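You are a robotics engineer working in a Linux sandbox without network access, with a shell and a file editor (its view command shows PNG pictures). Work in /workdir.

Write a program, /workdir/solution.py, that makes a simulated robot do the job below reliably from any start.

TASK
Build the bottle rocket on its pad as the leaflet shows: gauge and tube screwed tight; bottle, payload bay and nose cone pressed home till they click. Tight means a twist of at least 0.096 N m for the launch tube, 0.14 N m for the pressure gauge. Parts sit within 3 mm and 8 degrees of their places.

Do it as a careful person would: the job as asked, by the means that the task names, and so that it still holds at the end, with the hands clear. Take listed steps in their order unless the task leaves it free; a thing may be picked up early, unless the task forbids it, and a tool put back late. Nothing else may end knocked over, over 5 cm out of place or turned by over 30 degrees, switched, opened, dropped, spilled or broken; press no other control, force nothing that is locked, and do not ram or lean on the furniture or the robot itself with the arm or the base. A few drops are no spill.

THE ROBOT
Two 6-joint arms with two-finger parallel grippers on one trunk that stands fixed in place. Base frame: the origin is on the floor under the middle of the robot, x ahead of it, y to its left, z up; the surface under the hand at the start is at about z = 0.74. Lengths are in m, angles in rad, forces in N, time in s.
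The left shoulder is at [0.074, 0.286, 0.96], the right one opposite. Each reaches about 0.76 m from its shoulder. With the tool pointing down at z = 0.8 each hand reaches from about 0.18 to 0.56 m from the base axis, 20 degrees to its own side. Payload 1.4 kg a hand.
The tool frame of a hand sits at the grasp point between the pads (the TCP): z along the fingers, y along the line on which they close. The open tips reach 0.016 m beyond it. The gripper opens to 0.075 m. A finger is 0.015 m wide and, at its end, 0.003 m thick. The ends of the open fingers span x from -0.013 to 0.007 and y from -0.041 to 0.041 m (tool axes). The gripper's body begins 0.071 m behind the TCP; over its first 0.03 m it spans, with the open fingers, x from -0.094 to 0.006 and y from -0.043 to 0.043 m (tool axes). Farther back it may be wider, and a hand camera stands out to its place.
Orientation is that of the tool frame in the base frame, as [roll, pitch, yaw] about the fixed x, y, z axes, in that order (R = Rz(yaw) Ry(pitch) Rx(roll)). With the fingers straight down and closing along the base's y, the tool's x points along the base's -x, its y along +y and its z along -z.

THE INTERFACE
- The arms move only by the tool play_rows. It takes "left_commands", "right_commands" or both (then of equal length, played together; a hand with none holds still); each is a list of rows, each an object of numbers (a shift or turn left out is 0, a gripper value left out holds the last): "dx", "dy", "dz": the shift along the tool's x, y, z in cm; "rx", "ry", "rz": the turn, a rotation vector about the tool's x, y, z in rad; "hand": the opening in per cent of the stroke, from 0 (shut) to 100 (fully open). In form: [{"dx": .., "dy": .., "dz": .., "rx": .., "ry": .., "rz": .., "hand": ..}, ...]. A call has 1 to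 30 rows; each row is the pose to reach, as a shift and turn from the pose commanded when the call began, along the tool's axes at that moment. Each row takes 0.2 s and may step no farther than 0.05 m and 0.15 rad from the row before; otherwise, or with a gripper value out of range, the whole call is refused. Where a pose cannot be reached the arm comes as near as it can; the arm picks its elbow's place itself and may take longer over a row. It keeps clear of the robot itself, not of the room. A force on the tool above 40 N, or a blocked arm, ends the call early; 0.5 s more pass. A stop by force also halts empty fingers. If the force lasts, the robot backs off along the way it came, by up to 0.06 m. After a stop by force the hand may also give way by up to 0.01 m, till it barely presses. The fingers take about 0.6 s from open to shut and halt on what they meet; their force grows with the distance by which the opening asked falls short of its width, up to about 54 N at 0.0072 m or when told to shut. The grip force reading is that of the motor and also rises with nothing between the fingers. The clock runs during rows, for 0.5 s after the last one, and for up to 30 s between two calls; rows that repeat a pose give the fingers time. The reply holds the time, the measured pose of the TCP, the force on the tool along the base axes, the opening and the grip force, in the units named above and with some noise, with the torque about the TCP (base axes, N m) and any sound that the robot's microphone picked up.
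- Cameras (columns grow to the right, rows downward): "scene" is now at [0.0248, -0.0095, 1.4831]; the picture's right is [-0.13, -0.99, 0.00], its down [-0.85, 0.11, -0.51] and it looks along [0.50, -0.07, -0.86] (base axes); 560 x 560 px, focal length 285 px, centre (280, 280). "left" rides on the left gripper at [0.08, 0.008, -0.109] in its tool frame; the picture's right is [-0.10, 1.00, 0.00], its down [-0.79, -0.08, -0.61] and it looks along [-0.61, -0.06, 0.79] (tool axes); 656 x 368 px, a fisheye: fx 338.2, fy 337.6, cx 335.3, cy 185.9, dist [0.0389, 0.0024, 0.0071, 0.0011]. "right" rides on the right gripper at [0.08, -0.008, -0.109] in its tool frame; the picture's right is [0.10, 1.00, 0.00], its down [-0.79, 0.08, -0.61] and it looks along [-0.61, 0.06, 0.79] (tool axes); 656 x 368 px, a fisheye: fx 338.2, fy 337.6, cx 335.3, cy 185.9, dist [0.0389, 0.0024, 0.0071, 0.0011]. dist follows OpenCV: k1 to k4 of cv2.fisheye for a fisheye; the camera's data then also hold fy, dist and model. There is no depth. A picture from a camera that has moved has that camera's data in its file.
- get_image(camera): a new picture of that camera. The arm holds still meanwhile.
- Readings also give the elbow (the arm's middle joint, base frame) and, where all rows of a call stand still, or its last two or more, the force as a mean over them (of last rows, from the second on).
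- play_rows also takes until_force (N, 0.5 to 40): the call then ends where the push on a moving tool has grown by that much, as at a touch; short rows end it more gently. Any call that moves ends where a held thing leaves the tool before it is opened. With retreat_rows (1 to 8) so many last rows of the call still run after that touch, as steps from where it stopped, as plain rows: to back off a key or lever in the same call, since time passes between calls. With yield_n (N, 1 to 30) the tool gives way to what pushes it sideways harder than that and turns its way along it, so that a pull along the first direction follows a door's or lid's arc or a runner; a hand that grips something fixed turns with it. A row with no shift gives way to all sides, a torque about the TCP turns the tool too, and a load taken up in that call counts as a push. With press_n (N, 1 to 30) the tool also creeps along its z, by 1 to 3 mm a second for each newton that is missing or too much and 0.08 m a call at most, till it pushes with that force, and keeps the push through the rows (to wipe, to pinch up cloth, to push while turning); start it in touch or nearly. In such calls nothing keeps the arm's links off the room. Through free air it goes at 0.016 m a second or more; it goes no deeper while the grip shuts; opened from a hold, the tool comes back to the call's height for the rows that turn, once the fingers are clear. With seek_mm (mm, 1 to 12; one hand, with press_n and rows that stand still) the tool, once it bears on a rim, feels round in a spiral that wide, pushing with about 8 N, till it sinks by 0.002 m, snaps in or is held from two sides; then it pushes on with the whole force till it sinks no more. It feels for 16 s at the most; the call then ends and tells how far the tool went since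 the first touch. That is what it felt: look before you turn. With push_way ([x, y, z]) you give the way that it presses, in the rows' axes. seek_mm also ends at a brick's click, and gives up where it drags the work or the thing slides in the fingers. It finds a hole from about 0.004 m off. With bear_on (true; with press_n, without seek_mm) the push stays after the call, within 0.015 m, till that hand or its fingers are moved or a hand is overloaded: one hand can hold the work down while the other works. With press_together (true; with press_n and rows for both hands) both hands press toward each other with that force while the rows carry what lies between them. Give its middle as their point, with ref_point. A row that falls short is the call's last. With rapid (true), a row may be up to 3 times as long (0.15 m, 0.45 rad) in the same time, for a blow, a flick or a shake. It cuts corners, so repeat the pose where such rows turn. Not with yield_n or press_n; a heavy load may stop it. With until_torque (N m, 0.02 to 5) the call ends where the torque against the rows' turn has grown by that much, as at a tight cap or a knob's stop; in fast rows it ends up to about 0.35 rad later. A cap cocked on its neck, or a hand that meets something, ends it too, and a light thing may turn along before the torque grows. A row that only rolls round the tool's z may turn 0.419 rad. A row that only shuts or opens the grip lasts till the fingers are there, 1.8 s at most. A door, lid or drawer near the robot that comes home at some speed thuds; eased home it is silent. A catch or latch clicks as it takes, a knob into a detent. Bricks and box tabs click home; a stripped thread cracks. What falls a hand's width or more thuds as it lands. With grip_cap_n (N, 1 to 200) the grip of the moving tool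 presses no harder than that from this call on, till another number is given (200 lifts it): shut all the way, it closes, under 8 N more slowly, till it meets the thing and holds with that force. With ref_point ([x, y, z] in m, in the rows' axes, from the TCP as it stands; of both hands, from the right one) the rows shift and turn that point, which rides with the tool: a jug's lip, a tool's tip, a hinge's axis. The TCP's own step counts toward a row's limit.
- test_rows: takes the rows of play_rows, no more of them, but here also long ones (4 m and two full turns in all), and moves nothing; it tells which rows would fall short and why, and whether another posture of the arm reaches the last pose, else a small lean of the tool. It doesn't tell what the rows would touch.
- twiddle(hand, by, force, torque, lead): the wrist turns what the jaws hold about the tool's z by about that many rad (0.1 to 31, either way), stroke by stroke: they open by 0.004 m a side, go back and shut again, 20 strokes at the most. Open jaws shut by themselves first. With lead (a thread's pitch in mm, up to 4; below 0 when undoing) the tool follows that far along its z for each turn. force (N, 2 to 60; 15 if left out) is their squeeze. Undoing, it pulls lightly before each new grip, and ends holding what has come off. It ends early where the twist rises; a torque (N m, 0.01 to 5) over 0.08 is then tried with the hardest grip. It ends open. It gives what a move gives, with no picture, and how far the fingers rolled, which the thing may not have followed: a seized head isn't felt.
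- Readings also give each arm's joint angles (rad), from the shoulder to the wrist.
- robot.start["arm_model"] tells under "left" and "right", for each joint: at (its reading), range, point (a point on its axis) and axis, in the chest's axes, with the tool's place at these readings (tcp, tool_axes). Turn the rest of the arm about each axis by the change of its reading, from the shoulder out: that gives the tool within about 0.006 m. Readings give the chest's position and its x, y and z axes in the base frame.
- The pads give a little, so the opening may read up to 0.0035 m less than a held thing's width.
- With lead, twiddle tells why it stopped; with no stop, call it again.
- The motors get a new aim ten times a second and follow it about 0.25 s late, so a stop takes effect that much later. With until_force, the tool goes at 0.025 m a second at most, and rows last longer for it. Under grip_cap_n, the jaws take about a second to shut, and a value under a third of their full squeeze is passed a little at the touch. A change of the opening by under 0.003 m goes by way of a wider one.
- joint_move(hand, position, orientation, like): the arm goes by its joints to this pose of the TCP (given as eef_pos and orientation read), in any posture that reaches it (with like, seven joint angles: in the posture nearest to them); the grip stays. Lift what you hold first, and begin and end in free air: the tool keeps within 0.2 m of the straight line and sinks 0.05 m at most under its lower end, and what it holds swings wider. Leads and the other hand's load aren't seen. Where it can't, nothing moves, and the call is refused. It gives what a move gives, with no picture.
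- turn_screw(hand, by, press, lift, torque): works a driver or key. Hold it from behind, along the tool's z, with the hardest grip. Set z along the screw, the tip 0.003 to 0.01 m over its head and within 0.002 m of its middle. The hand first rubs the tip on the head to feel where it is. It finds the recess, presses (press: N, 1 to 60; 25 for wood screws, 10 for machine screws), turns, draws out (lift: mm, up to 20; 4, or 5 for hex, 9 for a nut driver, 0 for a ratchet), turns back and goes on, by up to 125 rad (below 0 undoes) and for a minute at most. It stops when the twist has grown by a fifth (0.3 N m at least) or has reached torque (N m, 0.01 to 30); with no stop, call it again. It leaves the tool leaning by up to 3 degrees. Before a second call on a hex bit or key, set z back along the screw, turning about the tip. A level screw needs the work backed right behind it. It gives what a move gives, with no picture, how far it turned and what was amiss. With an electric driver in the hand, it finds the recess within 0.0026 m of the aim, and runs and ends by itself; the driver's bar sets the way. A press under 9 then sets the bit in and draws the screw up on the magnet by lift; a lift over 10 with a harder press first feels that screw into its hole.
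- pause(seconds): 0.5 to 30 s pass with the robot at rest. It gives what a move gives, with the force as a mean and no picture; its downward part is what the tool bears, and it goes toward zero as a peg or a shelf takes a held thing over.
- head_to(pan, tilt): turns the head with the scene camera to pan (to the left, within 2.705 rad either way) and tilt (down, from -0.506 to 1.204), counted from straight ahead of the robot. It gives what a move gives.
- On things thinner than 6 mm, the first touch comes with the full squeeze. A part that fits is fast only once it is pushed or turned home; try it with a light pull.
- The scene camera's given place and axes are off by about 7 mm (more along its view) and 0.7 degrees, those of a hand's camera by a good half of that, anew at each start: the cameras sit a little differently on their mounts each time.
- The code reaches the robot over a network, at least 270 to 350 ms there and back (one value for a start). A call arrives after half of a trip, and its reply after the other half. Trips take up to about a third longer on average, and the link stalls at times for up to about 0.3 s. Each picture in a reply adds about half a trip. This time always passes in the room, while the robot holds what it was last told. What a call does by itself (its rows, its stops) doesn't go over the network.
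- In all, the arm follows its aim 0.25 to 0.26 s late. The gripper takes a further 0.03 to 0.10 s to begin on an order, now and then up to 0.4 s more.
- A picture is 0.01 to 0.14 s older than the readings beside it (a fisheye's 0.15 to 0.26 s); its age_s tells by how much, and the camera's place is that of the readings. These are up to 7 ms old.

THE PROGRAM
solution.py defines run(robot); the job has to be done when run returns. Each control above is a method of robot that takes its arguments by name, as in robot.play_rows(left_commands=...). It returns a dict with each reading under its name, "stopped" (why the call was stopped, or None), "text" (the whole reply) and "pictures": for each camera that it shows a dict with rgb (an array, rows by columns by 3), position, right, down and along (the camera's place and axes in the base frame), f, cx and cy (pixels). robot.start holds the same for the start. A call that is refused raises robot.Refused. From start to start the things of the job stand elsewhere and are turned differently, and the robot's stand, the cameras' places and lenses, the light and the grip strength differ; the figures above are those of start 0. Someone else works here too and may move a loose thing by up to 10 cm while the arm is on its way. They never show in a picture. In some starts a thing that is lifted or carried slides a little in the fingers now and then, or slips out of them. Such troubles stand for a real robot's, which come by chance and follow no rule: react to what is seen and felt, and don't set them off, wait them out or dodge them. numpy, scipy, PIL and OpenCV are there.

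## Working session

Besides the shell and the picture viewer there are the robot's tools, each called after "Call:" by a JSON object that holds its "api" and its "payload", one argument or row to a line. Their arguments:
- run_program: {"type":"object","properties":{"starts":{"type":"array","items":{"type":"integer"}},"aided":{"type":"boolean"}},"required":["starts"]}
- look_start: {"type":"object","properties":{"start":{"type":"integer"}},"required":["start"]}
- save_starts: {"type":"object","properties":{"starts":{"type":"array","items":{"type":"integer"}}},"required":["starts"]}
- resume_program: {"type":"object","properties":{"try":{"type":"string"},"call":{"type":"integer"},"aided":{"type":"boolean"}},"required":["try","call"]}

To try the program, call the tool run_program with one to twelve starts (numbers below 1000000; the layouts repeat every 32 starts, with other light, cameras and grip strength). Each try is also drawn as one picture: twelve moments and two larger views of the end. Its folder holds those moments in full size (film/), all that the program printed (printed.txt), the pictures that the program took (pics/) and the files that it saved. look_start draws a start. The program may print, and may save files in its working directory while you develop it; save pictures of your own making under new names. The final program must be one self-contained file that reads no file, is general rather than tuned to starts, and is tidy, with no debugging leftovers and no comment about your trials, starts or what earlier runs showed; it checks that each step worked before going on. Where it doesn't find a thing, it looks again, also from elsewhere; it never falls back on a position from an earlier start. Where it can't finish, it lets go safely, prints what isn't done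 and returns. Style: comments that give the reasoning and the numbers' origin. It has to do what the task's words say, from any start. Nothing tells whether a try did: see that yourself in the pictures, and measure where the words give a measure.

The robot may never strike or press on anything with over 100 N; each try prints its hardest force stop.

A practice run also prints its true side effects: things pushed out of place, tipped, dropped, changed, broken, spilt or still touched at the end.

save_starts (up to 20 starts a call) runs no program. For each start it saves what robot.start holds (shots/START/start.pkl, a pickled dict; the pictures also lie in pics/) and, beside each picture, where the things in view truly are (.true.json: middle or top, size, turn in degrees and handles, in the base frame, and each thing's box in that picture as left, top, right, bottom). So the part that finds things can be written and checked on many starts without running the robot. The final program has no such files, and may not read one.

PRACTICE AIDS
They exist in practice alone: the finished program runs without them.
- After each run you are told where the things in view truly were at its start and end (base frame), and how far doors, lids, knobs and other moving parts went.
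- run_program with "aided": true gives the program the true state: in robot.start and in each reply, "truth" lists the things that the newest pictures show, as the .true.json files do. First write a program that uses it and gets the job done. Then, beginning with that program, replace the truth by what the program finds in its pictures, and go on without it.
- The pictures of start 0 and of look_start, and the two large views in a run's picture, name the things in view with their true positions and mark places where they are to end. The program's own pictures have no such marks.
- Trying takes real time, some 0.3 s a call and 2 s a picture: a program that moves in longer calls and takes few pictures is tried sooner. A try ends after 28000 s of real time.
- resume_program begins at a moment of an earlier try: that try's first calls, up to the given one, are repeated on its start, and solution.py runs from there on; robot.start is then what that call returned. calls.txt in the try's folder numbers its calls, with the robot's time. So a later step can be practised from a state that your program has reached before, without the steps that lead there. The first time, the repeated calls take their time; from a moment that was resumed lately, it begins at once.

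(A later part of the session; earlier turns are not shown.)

View /workdir/v/b.png

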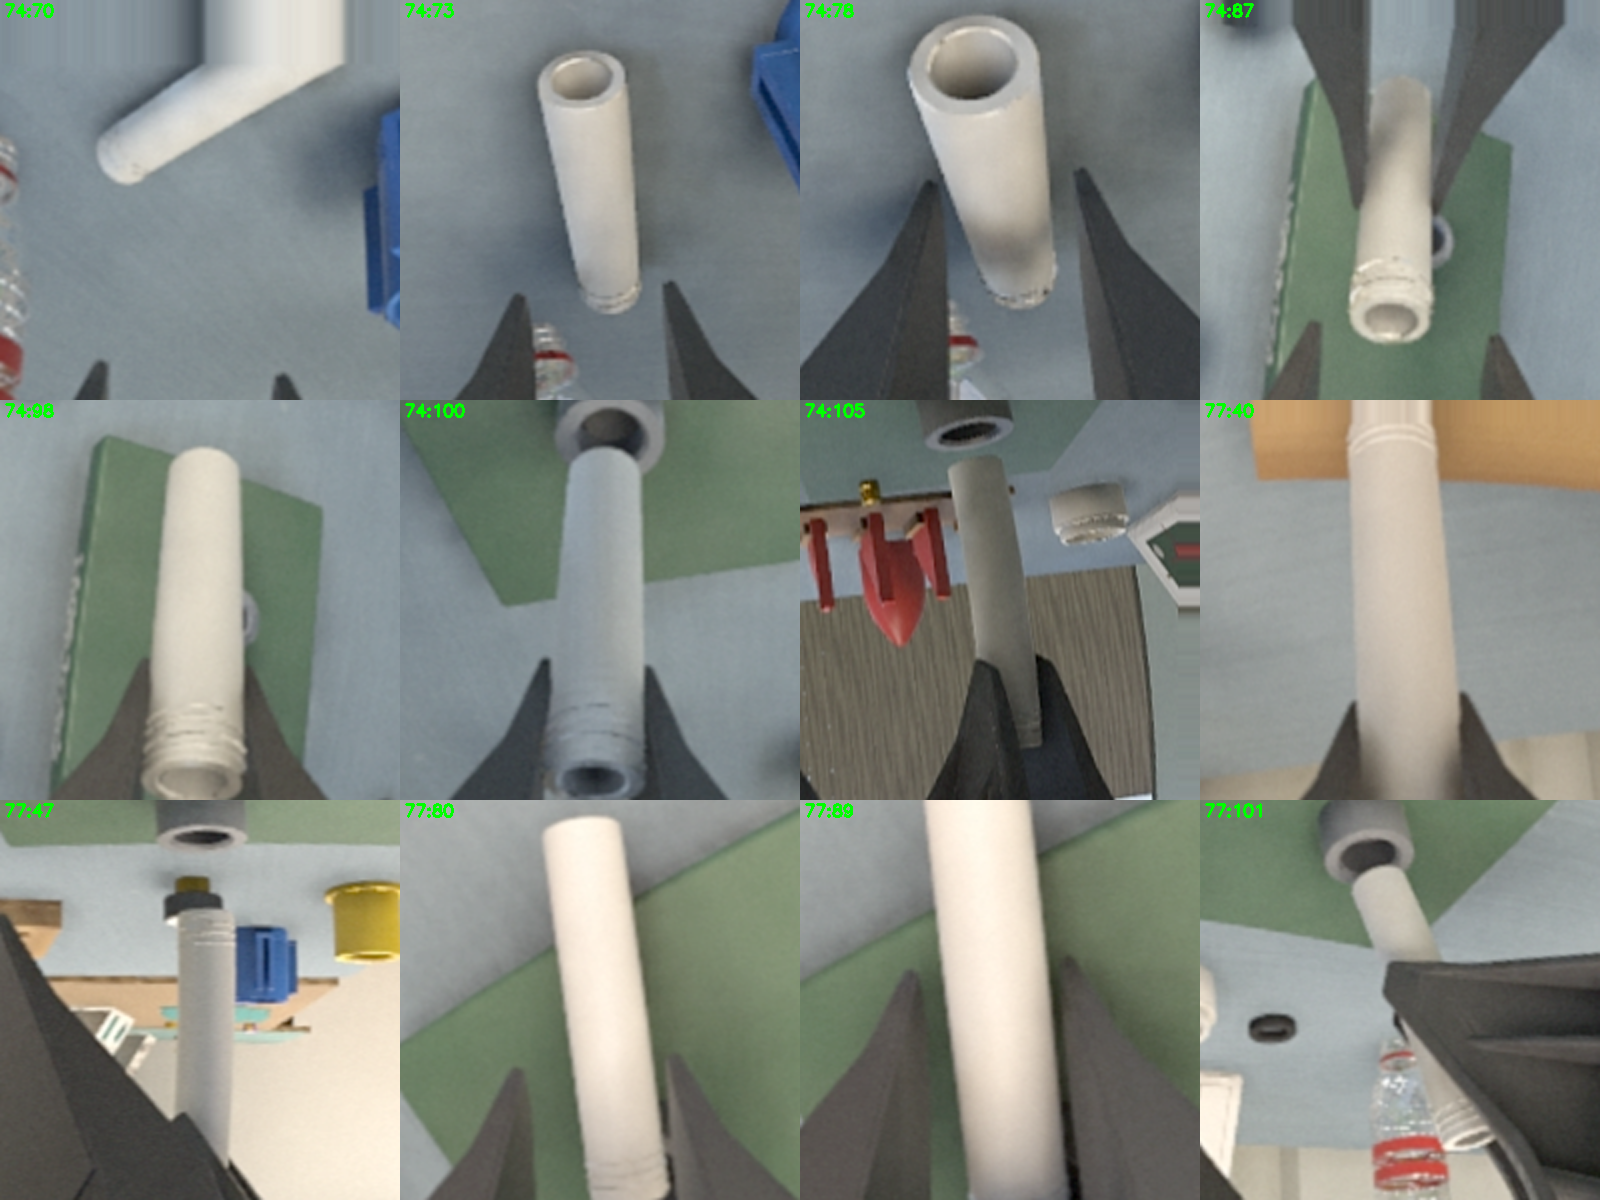

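View /workdir/v/a.png

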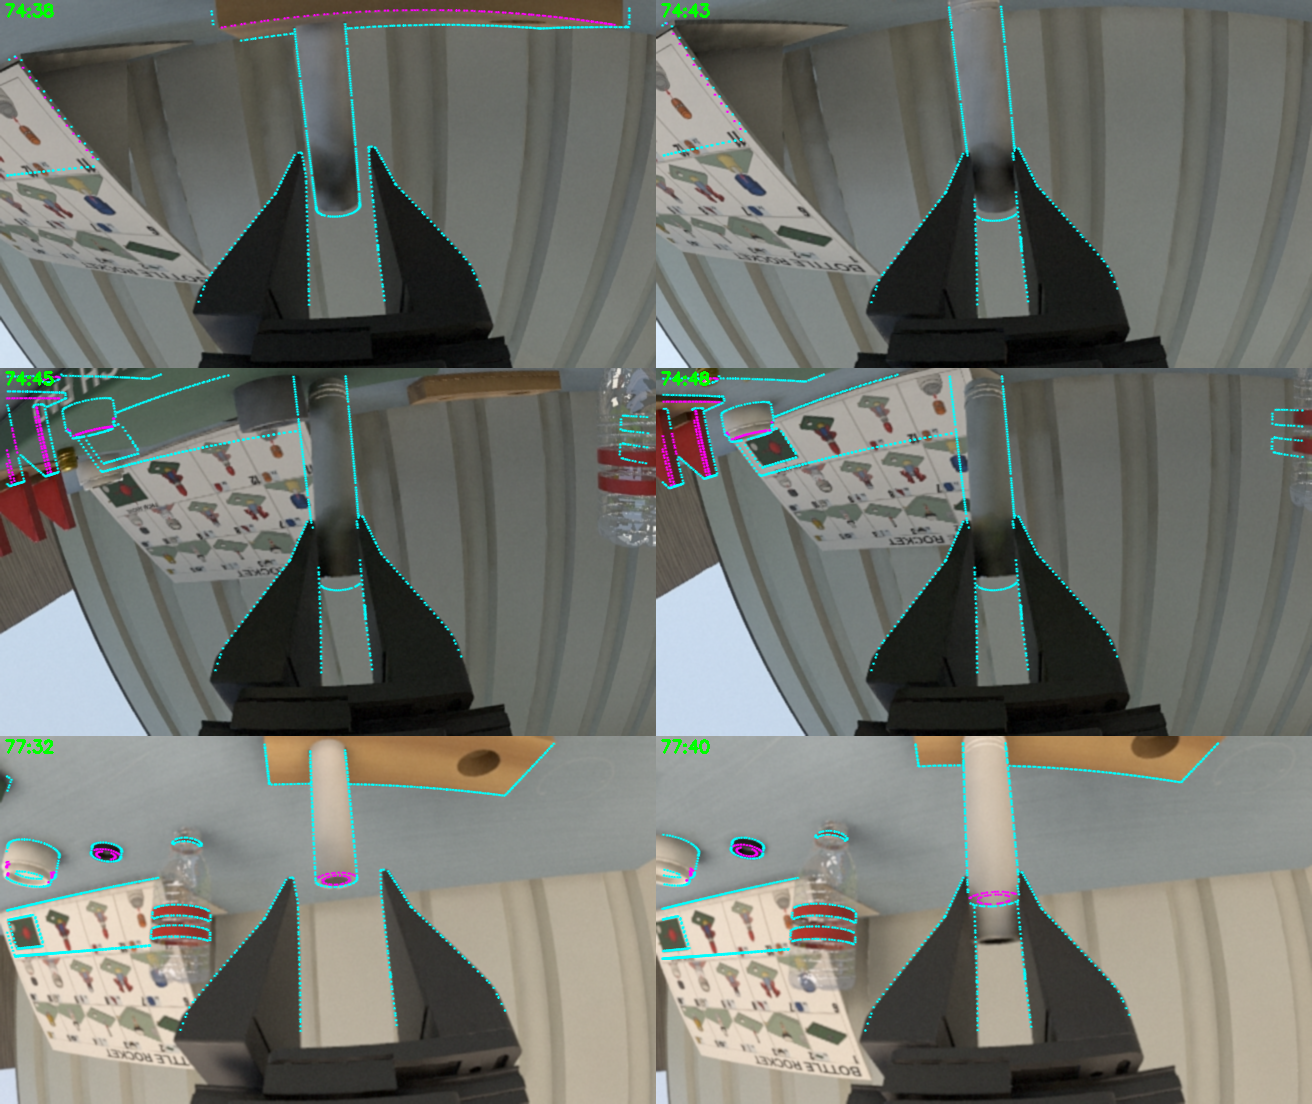

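```bash
cd /workdir && wc -l src/*.py && cat src/g_sight.py
```

```text
   141 src/a_base.py
   164 src/b_shape.py
   127 src/c_parts.py
    71 src/d_arm_model.py
   189 src/e_world.py
   257 src/f_view.py
   440 src/g_sight.py
   154 src/h_space.py
   122 src/i_arm.py
   384 src/j_plan.py
   146 src/k_scout.py
   321 src/l_hands.py
   383 src/m_job.py
  2899 total


# ---------------------------------------------------------------------------
# Finding things and keeping track of them
# ---------------------------------------------------------------------------

# The colours by which each kind is sought, and the height and half width of that patch in mm.
# The large and striking come first, so that they are not taken for something smaller.
TELLTALES = dict(
    pad=(['green'], 22, 70), leaflet=(['green'], 41, 32), rack=(['wood', 'red'], 20, 55),
    stand=(['wood'], 20, 35), can=(['blue'], 35, 32), collar=(['yellow'], 28, 26),
    nose=(['red'], 45, 32), bay=(['white'], 22, 30), gauge=(['white', 'black'], 25, 20),
    chute=(['orange'], 22, 15), seal=(['black'], 5, 16), ballast=(['lead'], 12, 21),
    bottle=(['red'], 91, 22), tube=(['white'], 20, 14), fin=(['red'], 10, 22))
LEAFLET_PATCH = (0.143, 0.022, 0.041)       # its dark green picture of the rocket from above
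FURNITURE = ('pad', 'leaflet', 'rack', 'stand')
PALE = ('tube', 'bay')      # on their shaded side these have the table's colour
FAINT = ('seal', 'bottle')  # their edges tell little: the one is mostly hidden, the other clear
# Scores of View.match(): enough from one picture, enough from several, and proof of absence.
SURE, SEEN, UNSEEN = 0.5, 0.33, -0.15
AREA = (0.505, 0), (0.335, 0.63)      # the middle and the half sizes of where things are sought
first = operator.itemgetter(0)


def resting_poses(kind, fallen):
    """The ways in which a thing may stand or lie on a flat surface, its middle over the origin."""
    yaws = dict(can=np.arange(0, 90, 15), leaflet=np.arange(-115, -64, 5)).get(
        kind, np.arange(0, 360, 15) if kind in FURNITURE + ('fin',) else [0])
    turns = [rot_z(yaw * DEG) for yaw in yaws]
    if fallen and kind not in FURNITURE:
        if kind in ('gauge', 'collar', 'can', 'bottle', 'bay', 'ballast'):
            turns += [R @ rot_x(TURN / 2) for R in turns]
        rolls = dict(can=[45], fin=[0, 180]).get(kind, [0])
        leans = dict(gauge=[58, 90], collar=[97], nose=[90, 113]).get(kind, [90])
        turns += [rot_z(yaw * DEG) @ rot_x(tilt * DEG) @ rot_z(roll * DEG)
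                  for yaw in range(0, 360, 20) for tilt in leans for roll in rolls]
    shape = SHAPES[kind]
    return [frame([*-(R @ shape.centre)[:2], -(shape.corners @ R[2]).min()], R) for R in turns]


class World:
    def __init__(self, start, make_arm):
        self.state = state = Filter()
        self.arms = [make_arm(state, name, start) for name in ('left', 'right')]
        self.head = Node(state, None, camera_pose(start['pictures']['scene']))
        self.head_camera = Node(state, self.head, np.eye(4), six(5, 5, 8, 0.5, 0.5, 0.5))
        self.table_colours = {}
        self.parts = parts = {kind: Thing(state, kind) for kind in TELLTALES
                              if kind not in ('tube', 'fin')}
        parts['socket'] = Thing(state, 'socket', parts['pad'], frame(SOCKET_PLACE),
                                six(1, 1, 0.3, 0, 0, 0))
        parts['stud'] = Thing(state, 'stud', parts['pad'], frame(STUD_PLACE), six(2, 2, 0.5, 0, 0, 0))
        parts['tube'] = Thing(state, 'tube', parts['stand'], STAND_HOLE, six(2, 2, 0.5, 1, 1, 0))
        self.fins = [Thing(state, 'fin', parts['rack'], slot, six(2, 1, 0.3, 1, 0.3, 1))
                     for slot in RACK_SLOTS]
        parts['rocket'] = Thing(state, 'rocket', parts['socket'])     # the room that it will take up
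        parts['rocket'].found = False
        self.things = [*parts.values(), *self.fins]
        self.scores = {}
        self.setbacks = 0       # how often the present step has gone wrong
        self.footprint = []     # places where things have stood, which therefore are table

    def bodies(self, camera, without=()):
        return ([body for arm in self.arms for body in arm.bodies(camera) if body[2] not in without]
                + [(thing.shape, thing.pose(), thing) for thing in self.things
                   if thing.known() and thing not in without] + [(TRUNK, np.eye(4), None)])

    def group(self, node):
        """A node with all that rides on it."""
        return [node] + [t for t in self.things if t is not node and t.found and t.rides_on(node)]

    def ground(self, p):
        """The height of what a loose thing would lie on at p."""
        pad = self.parts['pad']
        on_pad = pad.found and (abs(carry(inv(pad.local), p)[:2]) < pad.shape.high[:2]).all()
        return TABLE + PAD_TOP * on_pad

    def posture(self):
        return [(arm.q, arm.gap) for arm in self.arms], self.head.local

    def revisit(self, views):
        """Each of some views in turn, with the robot as it stood for that picture."""
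        now = self.posture()
        for view in [*views, None]:
            joints, self.head.local = view.posture if view else now
            for arm, (arm.q, arm.gap) in zip(self.arms, joints):
                arm.correct(0)
            if view:
                yield view

    def study(self, picture, camera, focus=(), widely=False):
        """Learn from a picture. The things in focus are checked more closely than the rest.
        A loose thing that is not where it was is sought all over the picture."""
        view = View(picture, camera, self.posture())
        self.table_colours[camera] = view.read_colours(self.bodies(camera),
                                                       self.table_colours.get(camera))
        self.scores, hints, nodes = {}, {}, []
        fingers = camera.parent.fingers if widely and camera is not self.head_camera else []
        for node in fingers + self.things:
            if node in fingers or node.known() and self.worth_fitting(view, node, focus):
                if self.track(view, node, node in focus, hints):
                    nodes.append(node)
        self.fit(view, [n for n in nodes if n in fingers or n.known()], hints)
        if self.parts['pad'].found and not widely:
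            self.mind_the_pad(view, self.parts['pad'])
        for thing in self.things:
            if thing in focus and (thing in nodes or thing in self.scores):
                self.scrutinise(view, thing)
            score = self.scores.get(thing, 1) * thing.found
            if thing.parent is None and score < (SEEN if thing in focus else UNSEEN):
                self.find(thing, [view], SURE, thing.touched)
        return view

    @staticmethod
    def worth_fitting(view, thing, focus):
        middle = thing.middle()
        pixels = thing.shape.radius * view.scale(middle)
        near = any(t.rides_on(thing) for t in focus) or view.scale(middle) > 600 or not focus
        return thing.kind != 'leaflet' and near and pixels > 4 and view.shows(view.project(middle), -0.7 * pixels)

    def pixel_spread(self, view, node, X, own=False):
        """The covariance of where X shows in the picture; with own, from the node's place alone."""
        J = view.slopes(np.array([X, X]), np.eye(2)) @ (node.jacobian() - view.camera.jacobian())
        at = node.at if own else slice(None)
        return J[:, at] @ self.state.P[at, at] @ J[:, at].T

    def track(self, view, node, closely, hints):
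        """Check by its colours where a node shows. Returns whether its edges should be fitted."""
        X = carry(node.pose(), node.shape.centre)
        loose = isinstance(node, Thing) and not isinstance(node.parent, Thing)
        if isinstance(node, Thing) and not (loose or closely):
            if np.trace(self.pixel_spread(view, node, X, own=True)) < 3 ** 2:
                return True
        spread = self.pixel_spread(view, node, X)
        reach = 3 * math.sqrt(np.linalg.eigvalsh(spread)[1]) + 3 + loose * 0.012 * view.scale(X)
        group = self.group(node)
        score, share, shift, noise = view.match([(n.shape, n.pose(), n) for n in group],
                                                self.bodies(view.camera, group), min(reach, 70))
        if shift is None or share < 0.2:
            return False
        if share > 0.4:
            self.scores[node] = score
        if score < 0.15:
            return score > -0.1 and (np.trace(spread) < 3 ** 2 or closely and node.kind not in FAINT)
        if loose and shift @ np.linalg.solve(spread + noise, shift) > 3.5 ** 2:
            if node.parent is None:
                node.blur(six(15, 15, 0, 0, 0, 5))
            elif node.parent is view.camera.parent:
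                node.blur(six(8, 0.3, 8, 0.3, 8, 0.3))      # it has slid between the pads
            else:
                return True
        hints[node] = node.shape.centre, view.project(X) + shift, noise
        return True

    @staticmethod
    def lose(thing):
        thing.last_place = thing.place()
        thing.parent, thing.found, thing.built = None, False, False

    def trial(self, view, thing, T, reach, detail=26):
        """How well a thing shows within reach of the pose T: the score, its weight as evidence,
        the best pose, and a hint for fit()."""
        group, X = self.group(thing), carry(T, thing.shape.centre)
        pixels = view.scale(X) * thing.shape.radius
        if not view.shows(view.project(X), -0.5 * pixels):
            return 0, 0, T, None
        score, share, shift, noise = view.match(
            [(n.shape, T @ inv(thing.pose()) @ n.pose(), None) for n in group],
            self.bodies(view.camera, group), reach * view.scale(X) + 2, detail)
        if shift is None or share < (0.3 if thing.kind in FURNITURE else 0.5):
            return 0, 0, T, None
        uv = view.project(X) + shift
        return (score, share * min(1, pixels / 16), shifted(T, view.on_plane(uv, X[2]) - X),
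                (thing.shape.centre, uv, noise))

    def free(self, thing, T):
        """Whether a thing could be at T without reaching deep into another."""
        points = carry(T, np.vstack([thing.shape.skin, thing.shape.centre]))
        return all(t.shape.distance(carry(inv(t.pose()), points)).min() > -0.005
                   for t in self.things if t.known() and not t.rides_on(thing))

    def ways_to_rest(self, view, thing, uv, fallen):
        """Scores and poses in which a thing might show about a pixel: the best first, and each
        unlike those before it."""
        poses, reach = resting_poses(thing.kind, fallen), min(0.5 * thing.shape.radius + 0.01, 0.07)
        floor = TABLE if thing.kind in FURNITURE else self.ground(view.on_plane(uv, TABLE + 0.02))
        tried, given = [], []
        for T in poses:
            patch = carry(T, LEAFLET_PATCH if thing.kind == 'leaflet' else thing.shape.centre)
            up = patch[2] if fallen else TELLTALES[thing.kind][1] * MM
            T = shifted(T, [*(view.on_plane(uv, floor + up) - patch)[:2], floor])
            tried.append(self.trial(view, thing, T, reach, 16))
        for _, _, T, _ in sorted(tried, key=first, reverse=True):
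            alike = [norm(offset(T, P)[3:]) for P in given if abs(P[2, 2] - T[2, 2]) < 0.2]
            if len(alike) < 3 and min(alike, default=9) > 25 * DEG:
                given.append(T)
                score, weight, T, _ = max(
                    (self.trial(view, thing, swung(T, carry(T, thing.shape.centre), rot_z(yaw * DEG)), 0.3 * reach)
                     for yaw in ((0, -5, 5) if len(poses) > 1 else (0,))), key=first)
                yield score * weight ** 0.3, T

    def sightings(self, view, thing, fallen):
        """The poses, with their scores, in which a thing would best explain patches of its colour."""
        colours, height, half = TELLTALES[thing.kind]
        for uv in self.patches(view, self.bodies(view.camera, self.group(thing)), colours, height * MM, half * MM):
            score, T = next(self.ways_to_rest(view, thing, uv, fallen))
            if score > 0.05 and (abs(T[:2, 3] - AREA[0]) < AREA[1]).all() and (
                    thing.kind in FURNITURE or self.free(thing, T)):
                yield score, T

    def poll(self, thing, T, views):
        """The mean score of a pose in some views, and each view's trial."""
        votes = [self.trial(view, thing, T, 0.008) for view in self.revisit(views)]
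        scores, weights = np.array([vote[:2] for vote in votes]).T
        return scores @ weights / (weights.sum() + 0.1), votes

    def find(self, thing, views, needed=SEEN, fallen=True):
        """Put a thing where some views agree best that it is, if they do agree on a place."""
        haunts = thing.seat.haunts() if thing.seat and not thing.found else []
        poses = [thing.pose()] * thing.found + [thing.seat.base.pose() @ local for local in haunts]
        polls = [self.poll(thing, T, views) for T in poses]
        if max(map(first, polls), default=0) < SURE + 0.1:
            for _, T in sorted((sighting for view in self.revisit(views)
                                for sighting in self.sightings(view, thing, fallen)), key=first)[::-1]:
                apart = [norm(offset(T, P) / six(15, 15, 15, 30, 30, 30)) for P in poses]
                if len(poses) < 5 + len(haunts) and min(apart, default=9) > 1:
                    score, votes = self.poll(thing, T, views)
                    letdowns = sum(norm(carry(T, thing.shape.centre) - p) < 0.025 for p in thing.missed_at)
                    poses.append(T)
                    polls.append((score * 0.8 ** letdowns, votes))
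        self.polls = [(round(float(s), 2), T[:2, 3].round(2).tolist()) for (s, _), T in zip(polls, poses)] #DEV
        top = max(map(first, polls), default=-1)
        if top < needed or thing.found and top < polls[0][0] + 0.1:
            return
        # Between places whose colours do about equally well, the edges decide.
        rivals = [i for i, (score, _) in enumerate(polls) if score >= max(needed, top - 0.2)]
        best = rivals[0] if len(rivals) == 1 else max(rivals, key=lambda i: self.merit(
            self.anchor, thing, None, poses[i], six(10, 10, 2, 3, 3, 6), views))
        score, votes = polls[best]
        if best < len(haunts):
            self.anchor(thing, thing.seat.base, haunts[best], six(3, 3, 4, 8, 8, 4), views)
        else:
            ranked = sorted(zip(views, votes), key=lambda p: p[1][0] * p[1][1], reverse=True)
            T = ranked[0][1][2]
            if fallen:
                T = self.which_way_up(thing, T, [view for view, _ in ranked[:4]], None if score > SURE else 0)
                if T is None:
                    return
            self.set_down(thing, T, views)
            self.footprint.append(thing.place()[:2])
        self.scores[thing] = score

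    def merit(self, place, *arguments):
        """What anchor() or set_down() would return; nothing is changed."""
        with self.state.supposing():
            return place(*arguments)

    def anchor(self, thing, base, local, sigma, views):
        """Place a thing afresh and fit it to some views. Returns how much of its edges shows in them."""
        thing.put(base, local, sigma, carry(local, thing.shape.centre))
        thing.found, support = True, 0
        for view, (score, _, _, hint) in zip(self.revisit(views), self.poll(thing, thing.pose(), views)[1]):
            if score > SEEN / 2 or hint and thing.kind in PALE:
                self.fit(view, self.group(thing), {thing: hint} if score > SEEN / 2 else {})
                support += view.support(thing, self.bodies(view.camera)).sum()
        return support

    def set_down(self, thing, T, views):
        """As anchor(), for a loose thing that rests about as T has it."""
        upright = abs(T[2, 2]) > 0.999
        if not upright or len(resting_poses(thing.kind, False)) > 1:
            T = max((swung(T, carry(T, thing.shape.centre), rot_z(yaw * DEG)) for yaw in (0, -3, 3, -7, 7)),
                    key=lambda T: self.poll(thing, T, views)[0])
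        return self.anchor(thing, None, T, six(30, 30, 0.1, 0, 0, 8) if upright else six(30, 30, 2, 4, 4, 12), views)

    def which_way_up(self, thing, T, views, support=None):
        """Colours tell well where a thing is, but edges tell better how it lies. Returns the way of
        resting about T whose edges show best; or None, if T's support is not clearly outdone."""

        def lead(P):
            return 1 if P[2, 2] < 0.9 else 1.1 if thing.touched else 2

        options = [T]
        for view in self.revisit(views[:1]):
            uv = view.project(carry(T, thing.shape.centre))
            options += [P for _, P in self.ways_to_rest(view, thing, uv, True)]
        merits = [lead(P) * self.merit(self.set_down, thing, P, views) for P in options]
        self.merits = [(round(lean(P) / DEG), round(heading(P[:3, 2]) / DEG), round(float(self.poll(thing, P, views)[0]), 2), round(float(m))) for P, m in zip(options, merits)] #DEV
        if support is None or max(merits) > 1.2 * lead(T) * max(support, 5):
            return options[np.argmax(merits)]
        return None

    def scrutinise(self, view, thing):
        """Settle by its edges what the colours leave in doubt about a thing that is seen from close by."""
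        support = view.support(thing, self.bodies(view.camera))
        if thing.parent is None and (thing.touched or support.mean() < 0.2):
            T = self.which_way_up(thing, thing.pose(), [view], support.sum())
            if T is not None:
                self.set_down(thing, T, [view])
                self.scores[thing] = self.poll(thing, thing.pose(), [view])[0]
        elif thing.parent in self.arms and len(support) > 30:
            # It may have slid or tipped between the pads by more than the fit can follow.
            slides = (0, -7, 7) * bool(thing.kind != 'seal' or support.mean() < 0.12)
            tips = (-12, 12, -24, 24, -38, 38, -52, 52) * bool(support.mean() < 0.12)
            self.reconsider(view, thing, support, six(4, 0.4, 4, 0.7, 5, 0.7),
                            [shifted(thing.local, mm * MM * thing.parent.tool[2, :3]) for mm in slides]
                            + [swung(thing.local, np.zeros(3), rot_y(a * DEG)) for a in tips])
        elif thing.kind == 'can' and thing.built and len(support) > 30:
            # A fin that bears on its rim can cock it on the collar.
            cocked = [swung(shifted(thing.local, 0.003 * UP), CAN_PIVOT, rot(12 * DEG * level(a * DEG)))
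                      for a in range(0, 360, 45)]
            self.reconsider(view, thing, support, six(3, 3, 2, 4, 4, 5), cocked * bool(support.mean() < 0.17))
            self.mind_the_grooves(view, thing)
        elif thing.kind == 'seal' and thing.parent and thing in self.scores:
            # The shadow at the socket's foot can pass for it, so only the very spot counts.
            self.scores[thing] = self.trial(view, thing, thing.pose(), 0.001)[0]
        if thing.kind not in FAINT:     # in deep shade or glare, its edges still show that it is there
            support = view.support(thing, self.bodies(view.camera))
            if len(support) > 20:
                self.scores[thing] = max(self.scores.get(thing, -1), 2.5 * (support.mean() - 0.03))

    def reconsider(self, view, thing, support, sigma, options):
        """Move a thing to one of some other places on its parent, if its edges show clearly better there."""
        merits = [self.merit(self.anchor, thing, thing.parent, local, sigma, [view]) for local in options]
        if max(merits, default=0) > max(0.18 * len(support), 1.6 * support.sum() + 8):
            note('  reconsider', thing.kind, len(support), round(support.sum()), np.round(merits)) #DEV
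            self.anchor(thing, thing.parent, options[np.argmax(merits)], sigma, [view])
            self.scores[thing] = self.poll(thing, thing.pose(), [view])[0]

    def jostle(self):
        """Allow that the pad has been shifted a little."""
        self.parts['pad'].blur(six(3, 3, 0, 0, 0, 1.5))

    def mind_the_pad(self, view, pad):
        """The pad is light, and may be dragged by a centimetre or two. Its colour hardly tells of that,
        as most of it still covers the same place; its edges do."""

        def support():
            return view.support(pad, self.bodies(view.camera))

        def refit():
            pad.blur(six(15, 15, 0, 0, 0, 7))
            self.fit(view, self.group(pad), {}, 0.025 * view.scale(pad.middle()) * 0.6 ** np.arange(3))
            return support().mean()

        before = support()
        if len(before) > 130 and before.mean() < 0.1:    # that many samples take in more than one side
            self.pad_note = before.mean(), self.merit(refit) #DEV
            if self.merit(refit) > max(before.mean(), 0.05) + 0.2:
                note('  pad refit %.2f %.2f' % self.pad_note) #DEV
                refit()

    def mind_the_grooves(self, view, can):
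        """The rails' edges lie so close together that the fit can settle on the wrong ones. The groove
        down each rail is unmistakable: it is darker than the lips on both sides of it."""
        turns = np.arange(-30, 31) * 0.5 * DEG
        bodies, T = self.bodies(view.camera), can.pose()
        facing = unit(carry(inv(T), view.camera.place()) * [1, 1, 0])
        spots = np.array([(x, y, z) for z in range(16, 51, 3) for x, y in ((36.5, 0), (38, -5.3), (38, 5.3))]) * MM
        darker, count = np.zeros((2, len(turns)))
        for rail in (rail for rail in RAILS if rail[:3, 0] @ facing > 0.6):
            uv = view.project(carry(spun(T, turns + heading(rail[:3, 0])), spots))
            bare = (view.shows(uv, 2) & (view.like(COLOURS.index('red'), uv) < 0.5)
                    & (view.cast(bodies, uv)[1] == [owner for _, _, owner in bodies].index(can)))
            light = np.log(cv2.remap(view.rgb, np.float32(uv), None, cv2.INTER_LINEAR).sum(-1) + 24)
            light, bare = light.reshape(len(turns), -1, 3), bare.reshape(len(turns), -1, 3).all(-1)
            darker += ((light[..., 1:].min(-1) - light[..., 0]) * bare).sum(1)
            count += bare.sum(1)
        darker /= np.maximum(count, 8)
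        turn = turns[darker.argmax()]
        if darker.max() > max(0.55, 2 * darker[len(turns) // 2]) and abs(turn) > 2.2 * DEG and lean(can.local) < COCKED:
            note('  grooves %.1f %.2f' % (turn / DEG, darker.max())) #DEV
            self.anchor(can, can.parent, spun(can.local, turn), six(0.5, 0.5, 0.6, 0.5, 0.5, 1), [view])

    @staticmethod
    def patches(view, bodies, colours, height, half):
        """The pixels of up to three patches of these colours that no known body accounts for."""
        cell = max(0.004, half / 4)
        xy = grid(np.subtract(*AREA) - 0.03, (np.add(AREA[1], 0.03) * 2 / cell).astype(int), cell)
        uv = view.project(np.dstack([xy, np.full(xy.shape[:2], TABLE + height)]))
        like = np.max([view.like(COLOURS.index(c), uv) for c in colours], 0) * view.shows(uv)
        likely = like > 0.3
        like[likely] -= view.like(view.cast(bodies, uv[likely])[3], uv[likely])
        like = np.float32(np.maximum(like, 0) * likely)
        inner, outer = (cv2.GaussianBlur(like, (0, 0), k * half / cell) for k in (0.55, 1.5))
        contrast = inner - outer
        peaks = (contrast >= cv2.dilate(contrast, np.ones((7, 7)))) & (contrast > 0.08)
        return uv[peaks][np.argsort(-contrast[peaks])[:3]]

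    def fit(self, view, nodes, hints, coarse=()):
        """Update the filter with the nodes' edges, seeking them ever fewer pixels from where they should be."""
        if not nodes:
            return
        state, total, samples = self.state, np.zeros(len(self.state.P)), {}
        for reach in (0, *(round(pixels) for pixels in coarse if pixels > 8), 8, 5, 3, 2, 2):
            if reach >= 8 or reach == 3:
                samples = view.outlines(nodes, self.bodies(view.camera))
            H, b, camera = np.zeros_like(state.P), np.zeros_like(total), view.camera.jacobian()
            for node in nodes:
                A, g = self.evidence(view, node, samples.get(node), hints.get(node), reach)
                J = node.jacobian() - camera
                H += J.T @ A @ J
                b += J.T @ g
            P = np.linalg.solve(np.eye(len(H)) + state.P @ H, state.P)
            step = P @ (b + H @ total) - total
            state.correct(step)
            total += step
        state.P = (P + P.T) / 2

    @staticmethod
    def evidence(view, node, samples, hint, reach):
        """What the picture says of a node's twist against the camera: information matrix and vector."""
        T = node.pose()
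        A, g = np.zeros((6, 6)), np.zeros(6)
        if samples and len(samples[0]) > 5:
            edges, colours, side = samples
            X, uv, normal, _ = view.edge_places(T, edges)
            miss, quality = view.find_edges(uv, normal, colours, reach)
            noise = 0.3 * reach
            weight = quality / (1 + (miss / noise) ** 2) ** 1.5 / noise ** 2
            # Blur makes an outline seem up to 0.4 pixels too wide or narrow all round.
            rows = np.c_[view.slopes(X, normal), side]
            A, g = rows.T * weight @ rows, rows.T @ (weight * miss)
            share = A[:6, 6] / (A[6, 6] + 0.4 ** -2)
            A, g = A[:6, :6] - np.outer(share, A[6, :6]), g[:6] - share * g[6]
        if hint:
            X = carry(T, hint[0])
            rows = view.slopes(np.array([X, X]), np.eye(2))
            miss = hint[1] - view.project(X)
            doubt = 1 + (reach > 0) * miss @ np.linalg.solve(hint[2], miss) / 2
            weighted = np.linalg.solve(hint[2] * doubt, rows)
            A, g = A + rows.T @ weighted, g + weighted.T @ miss
        # However many edges agree, the model's own errors set a floor to what they can tell.
        X = carry(T, node.shape.centre)
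        ray = X - view.camera.place()
        across, turn = 0.15 * MM + 0.3 / view.scale(X), 0.1 * DEG + 0.2 * MM / node.shape.radius
        along = across + norm(ray) * (0.002 + 0.25 * MM / node.shape.radius)
        floor = pose_twists(X, onto(UP, ray)) * [across, across, along, *[turn] * 3]
        damp = np.linalg.inv(np.eye(6) + A @ floor @ floor.T)
        return damp @ A, damp @ g
```

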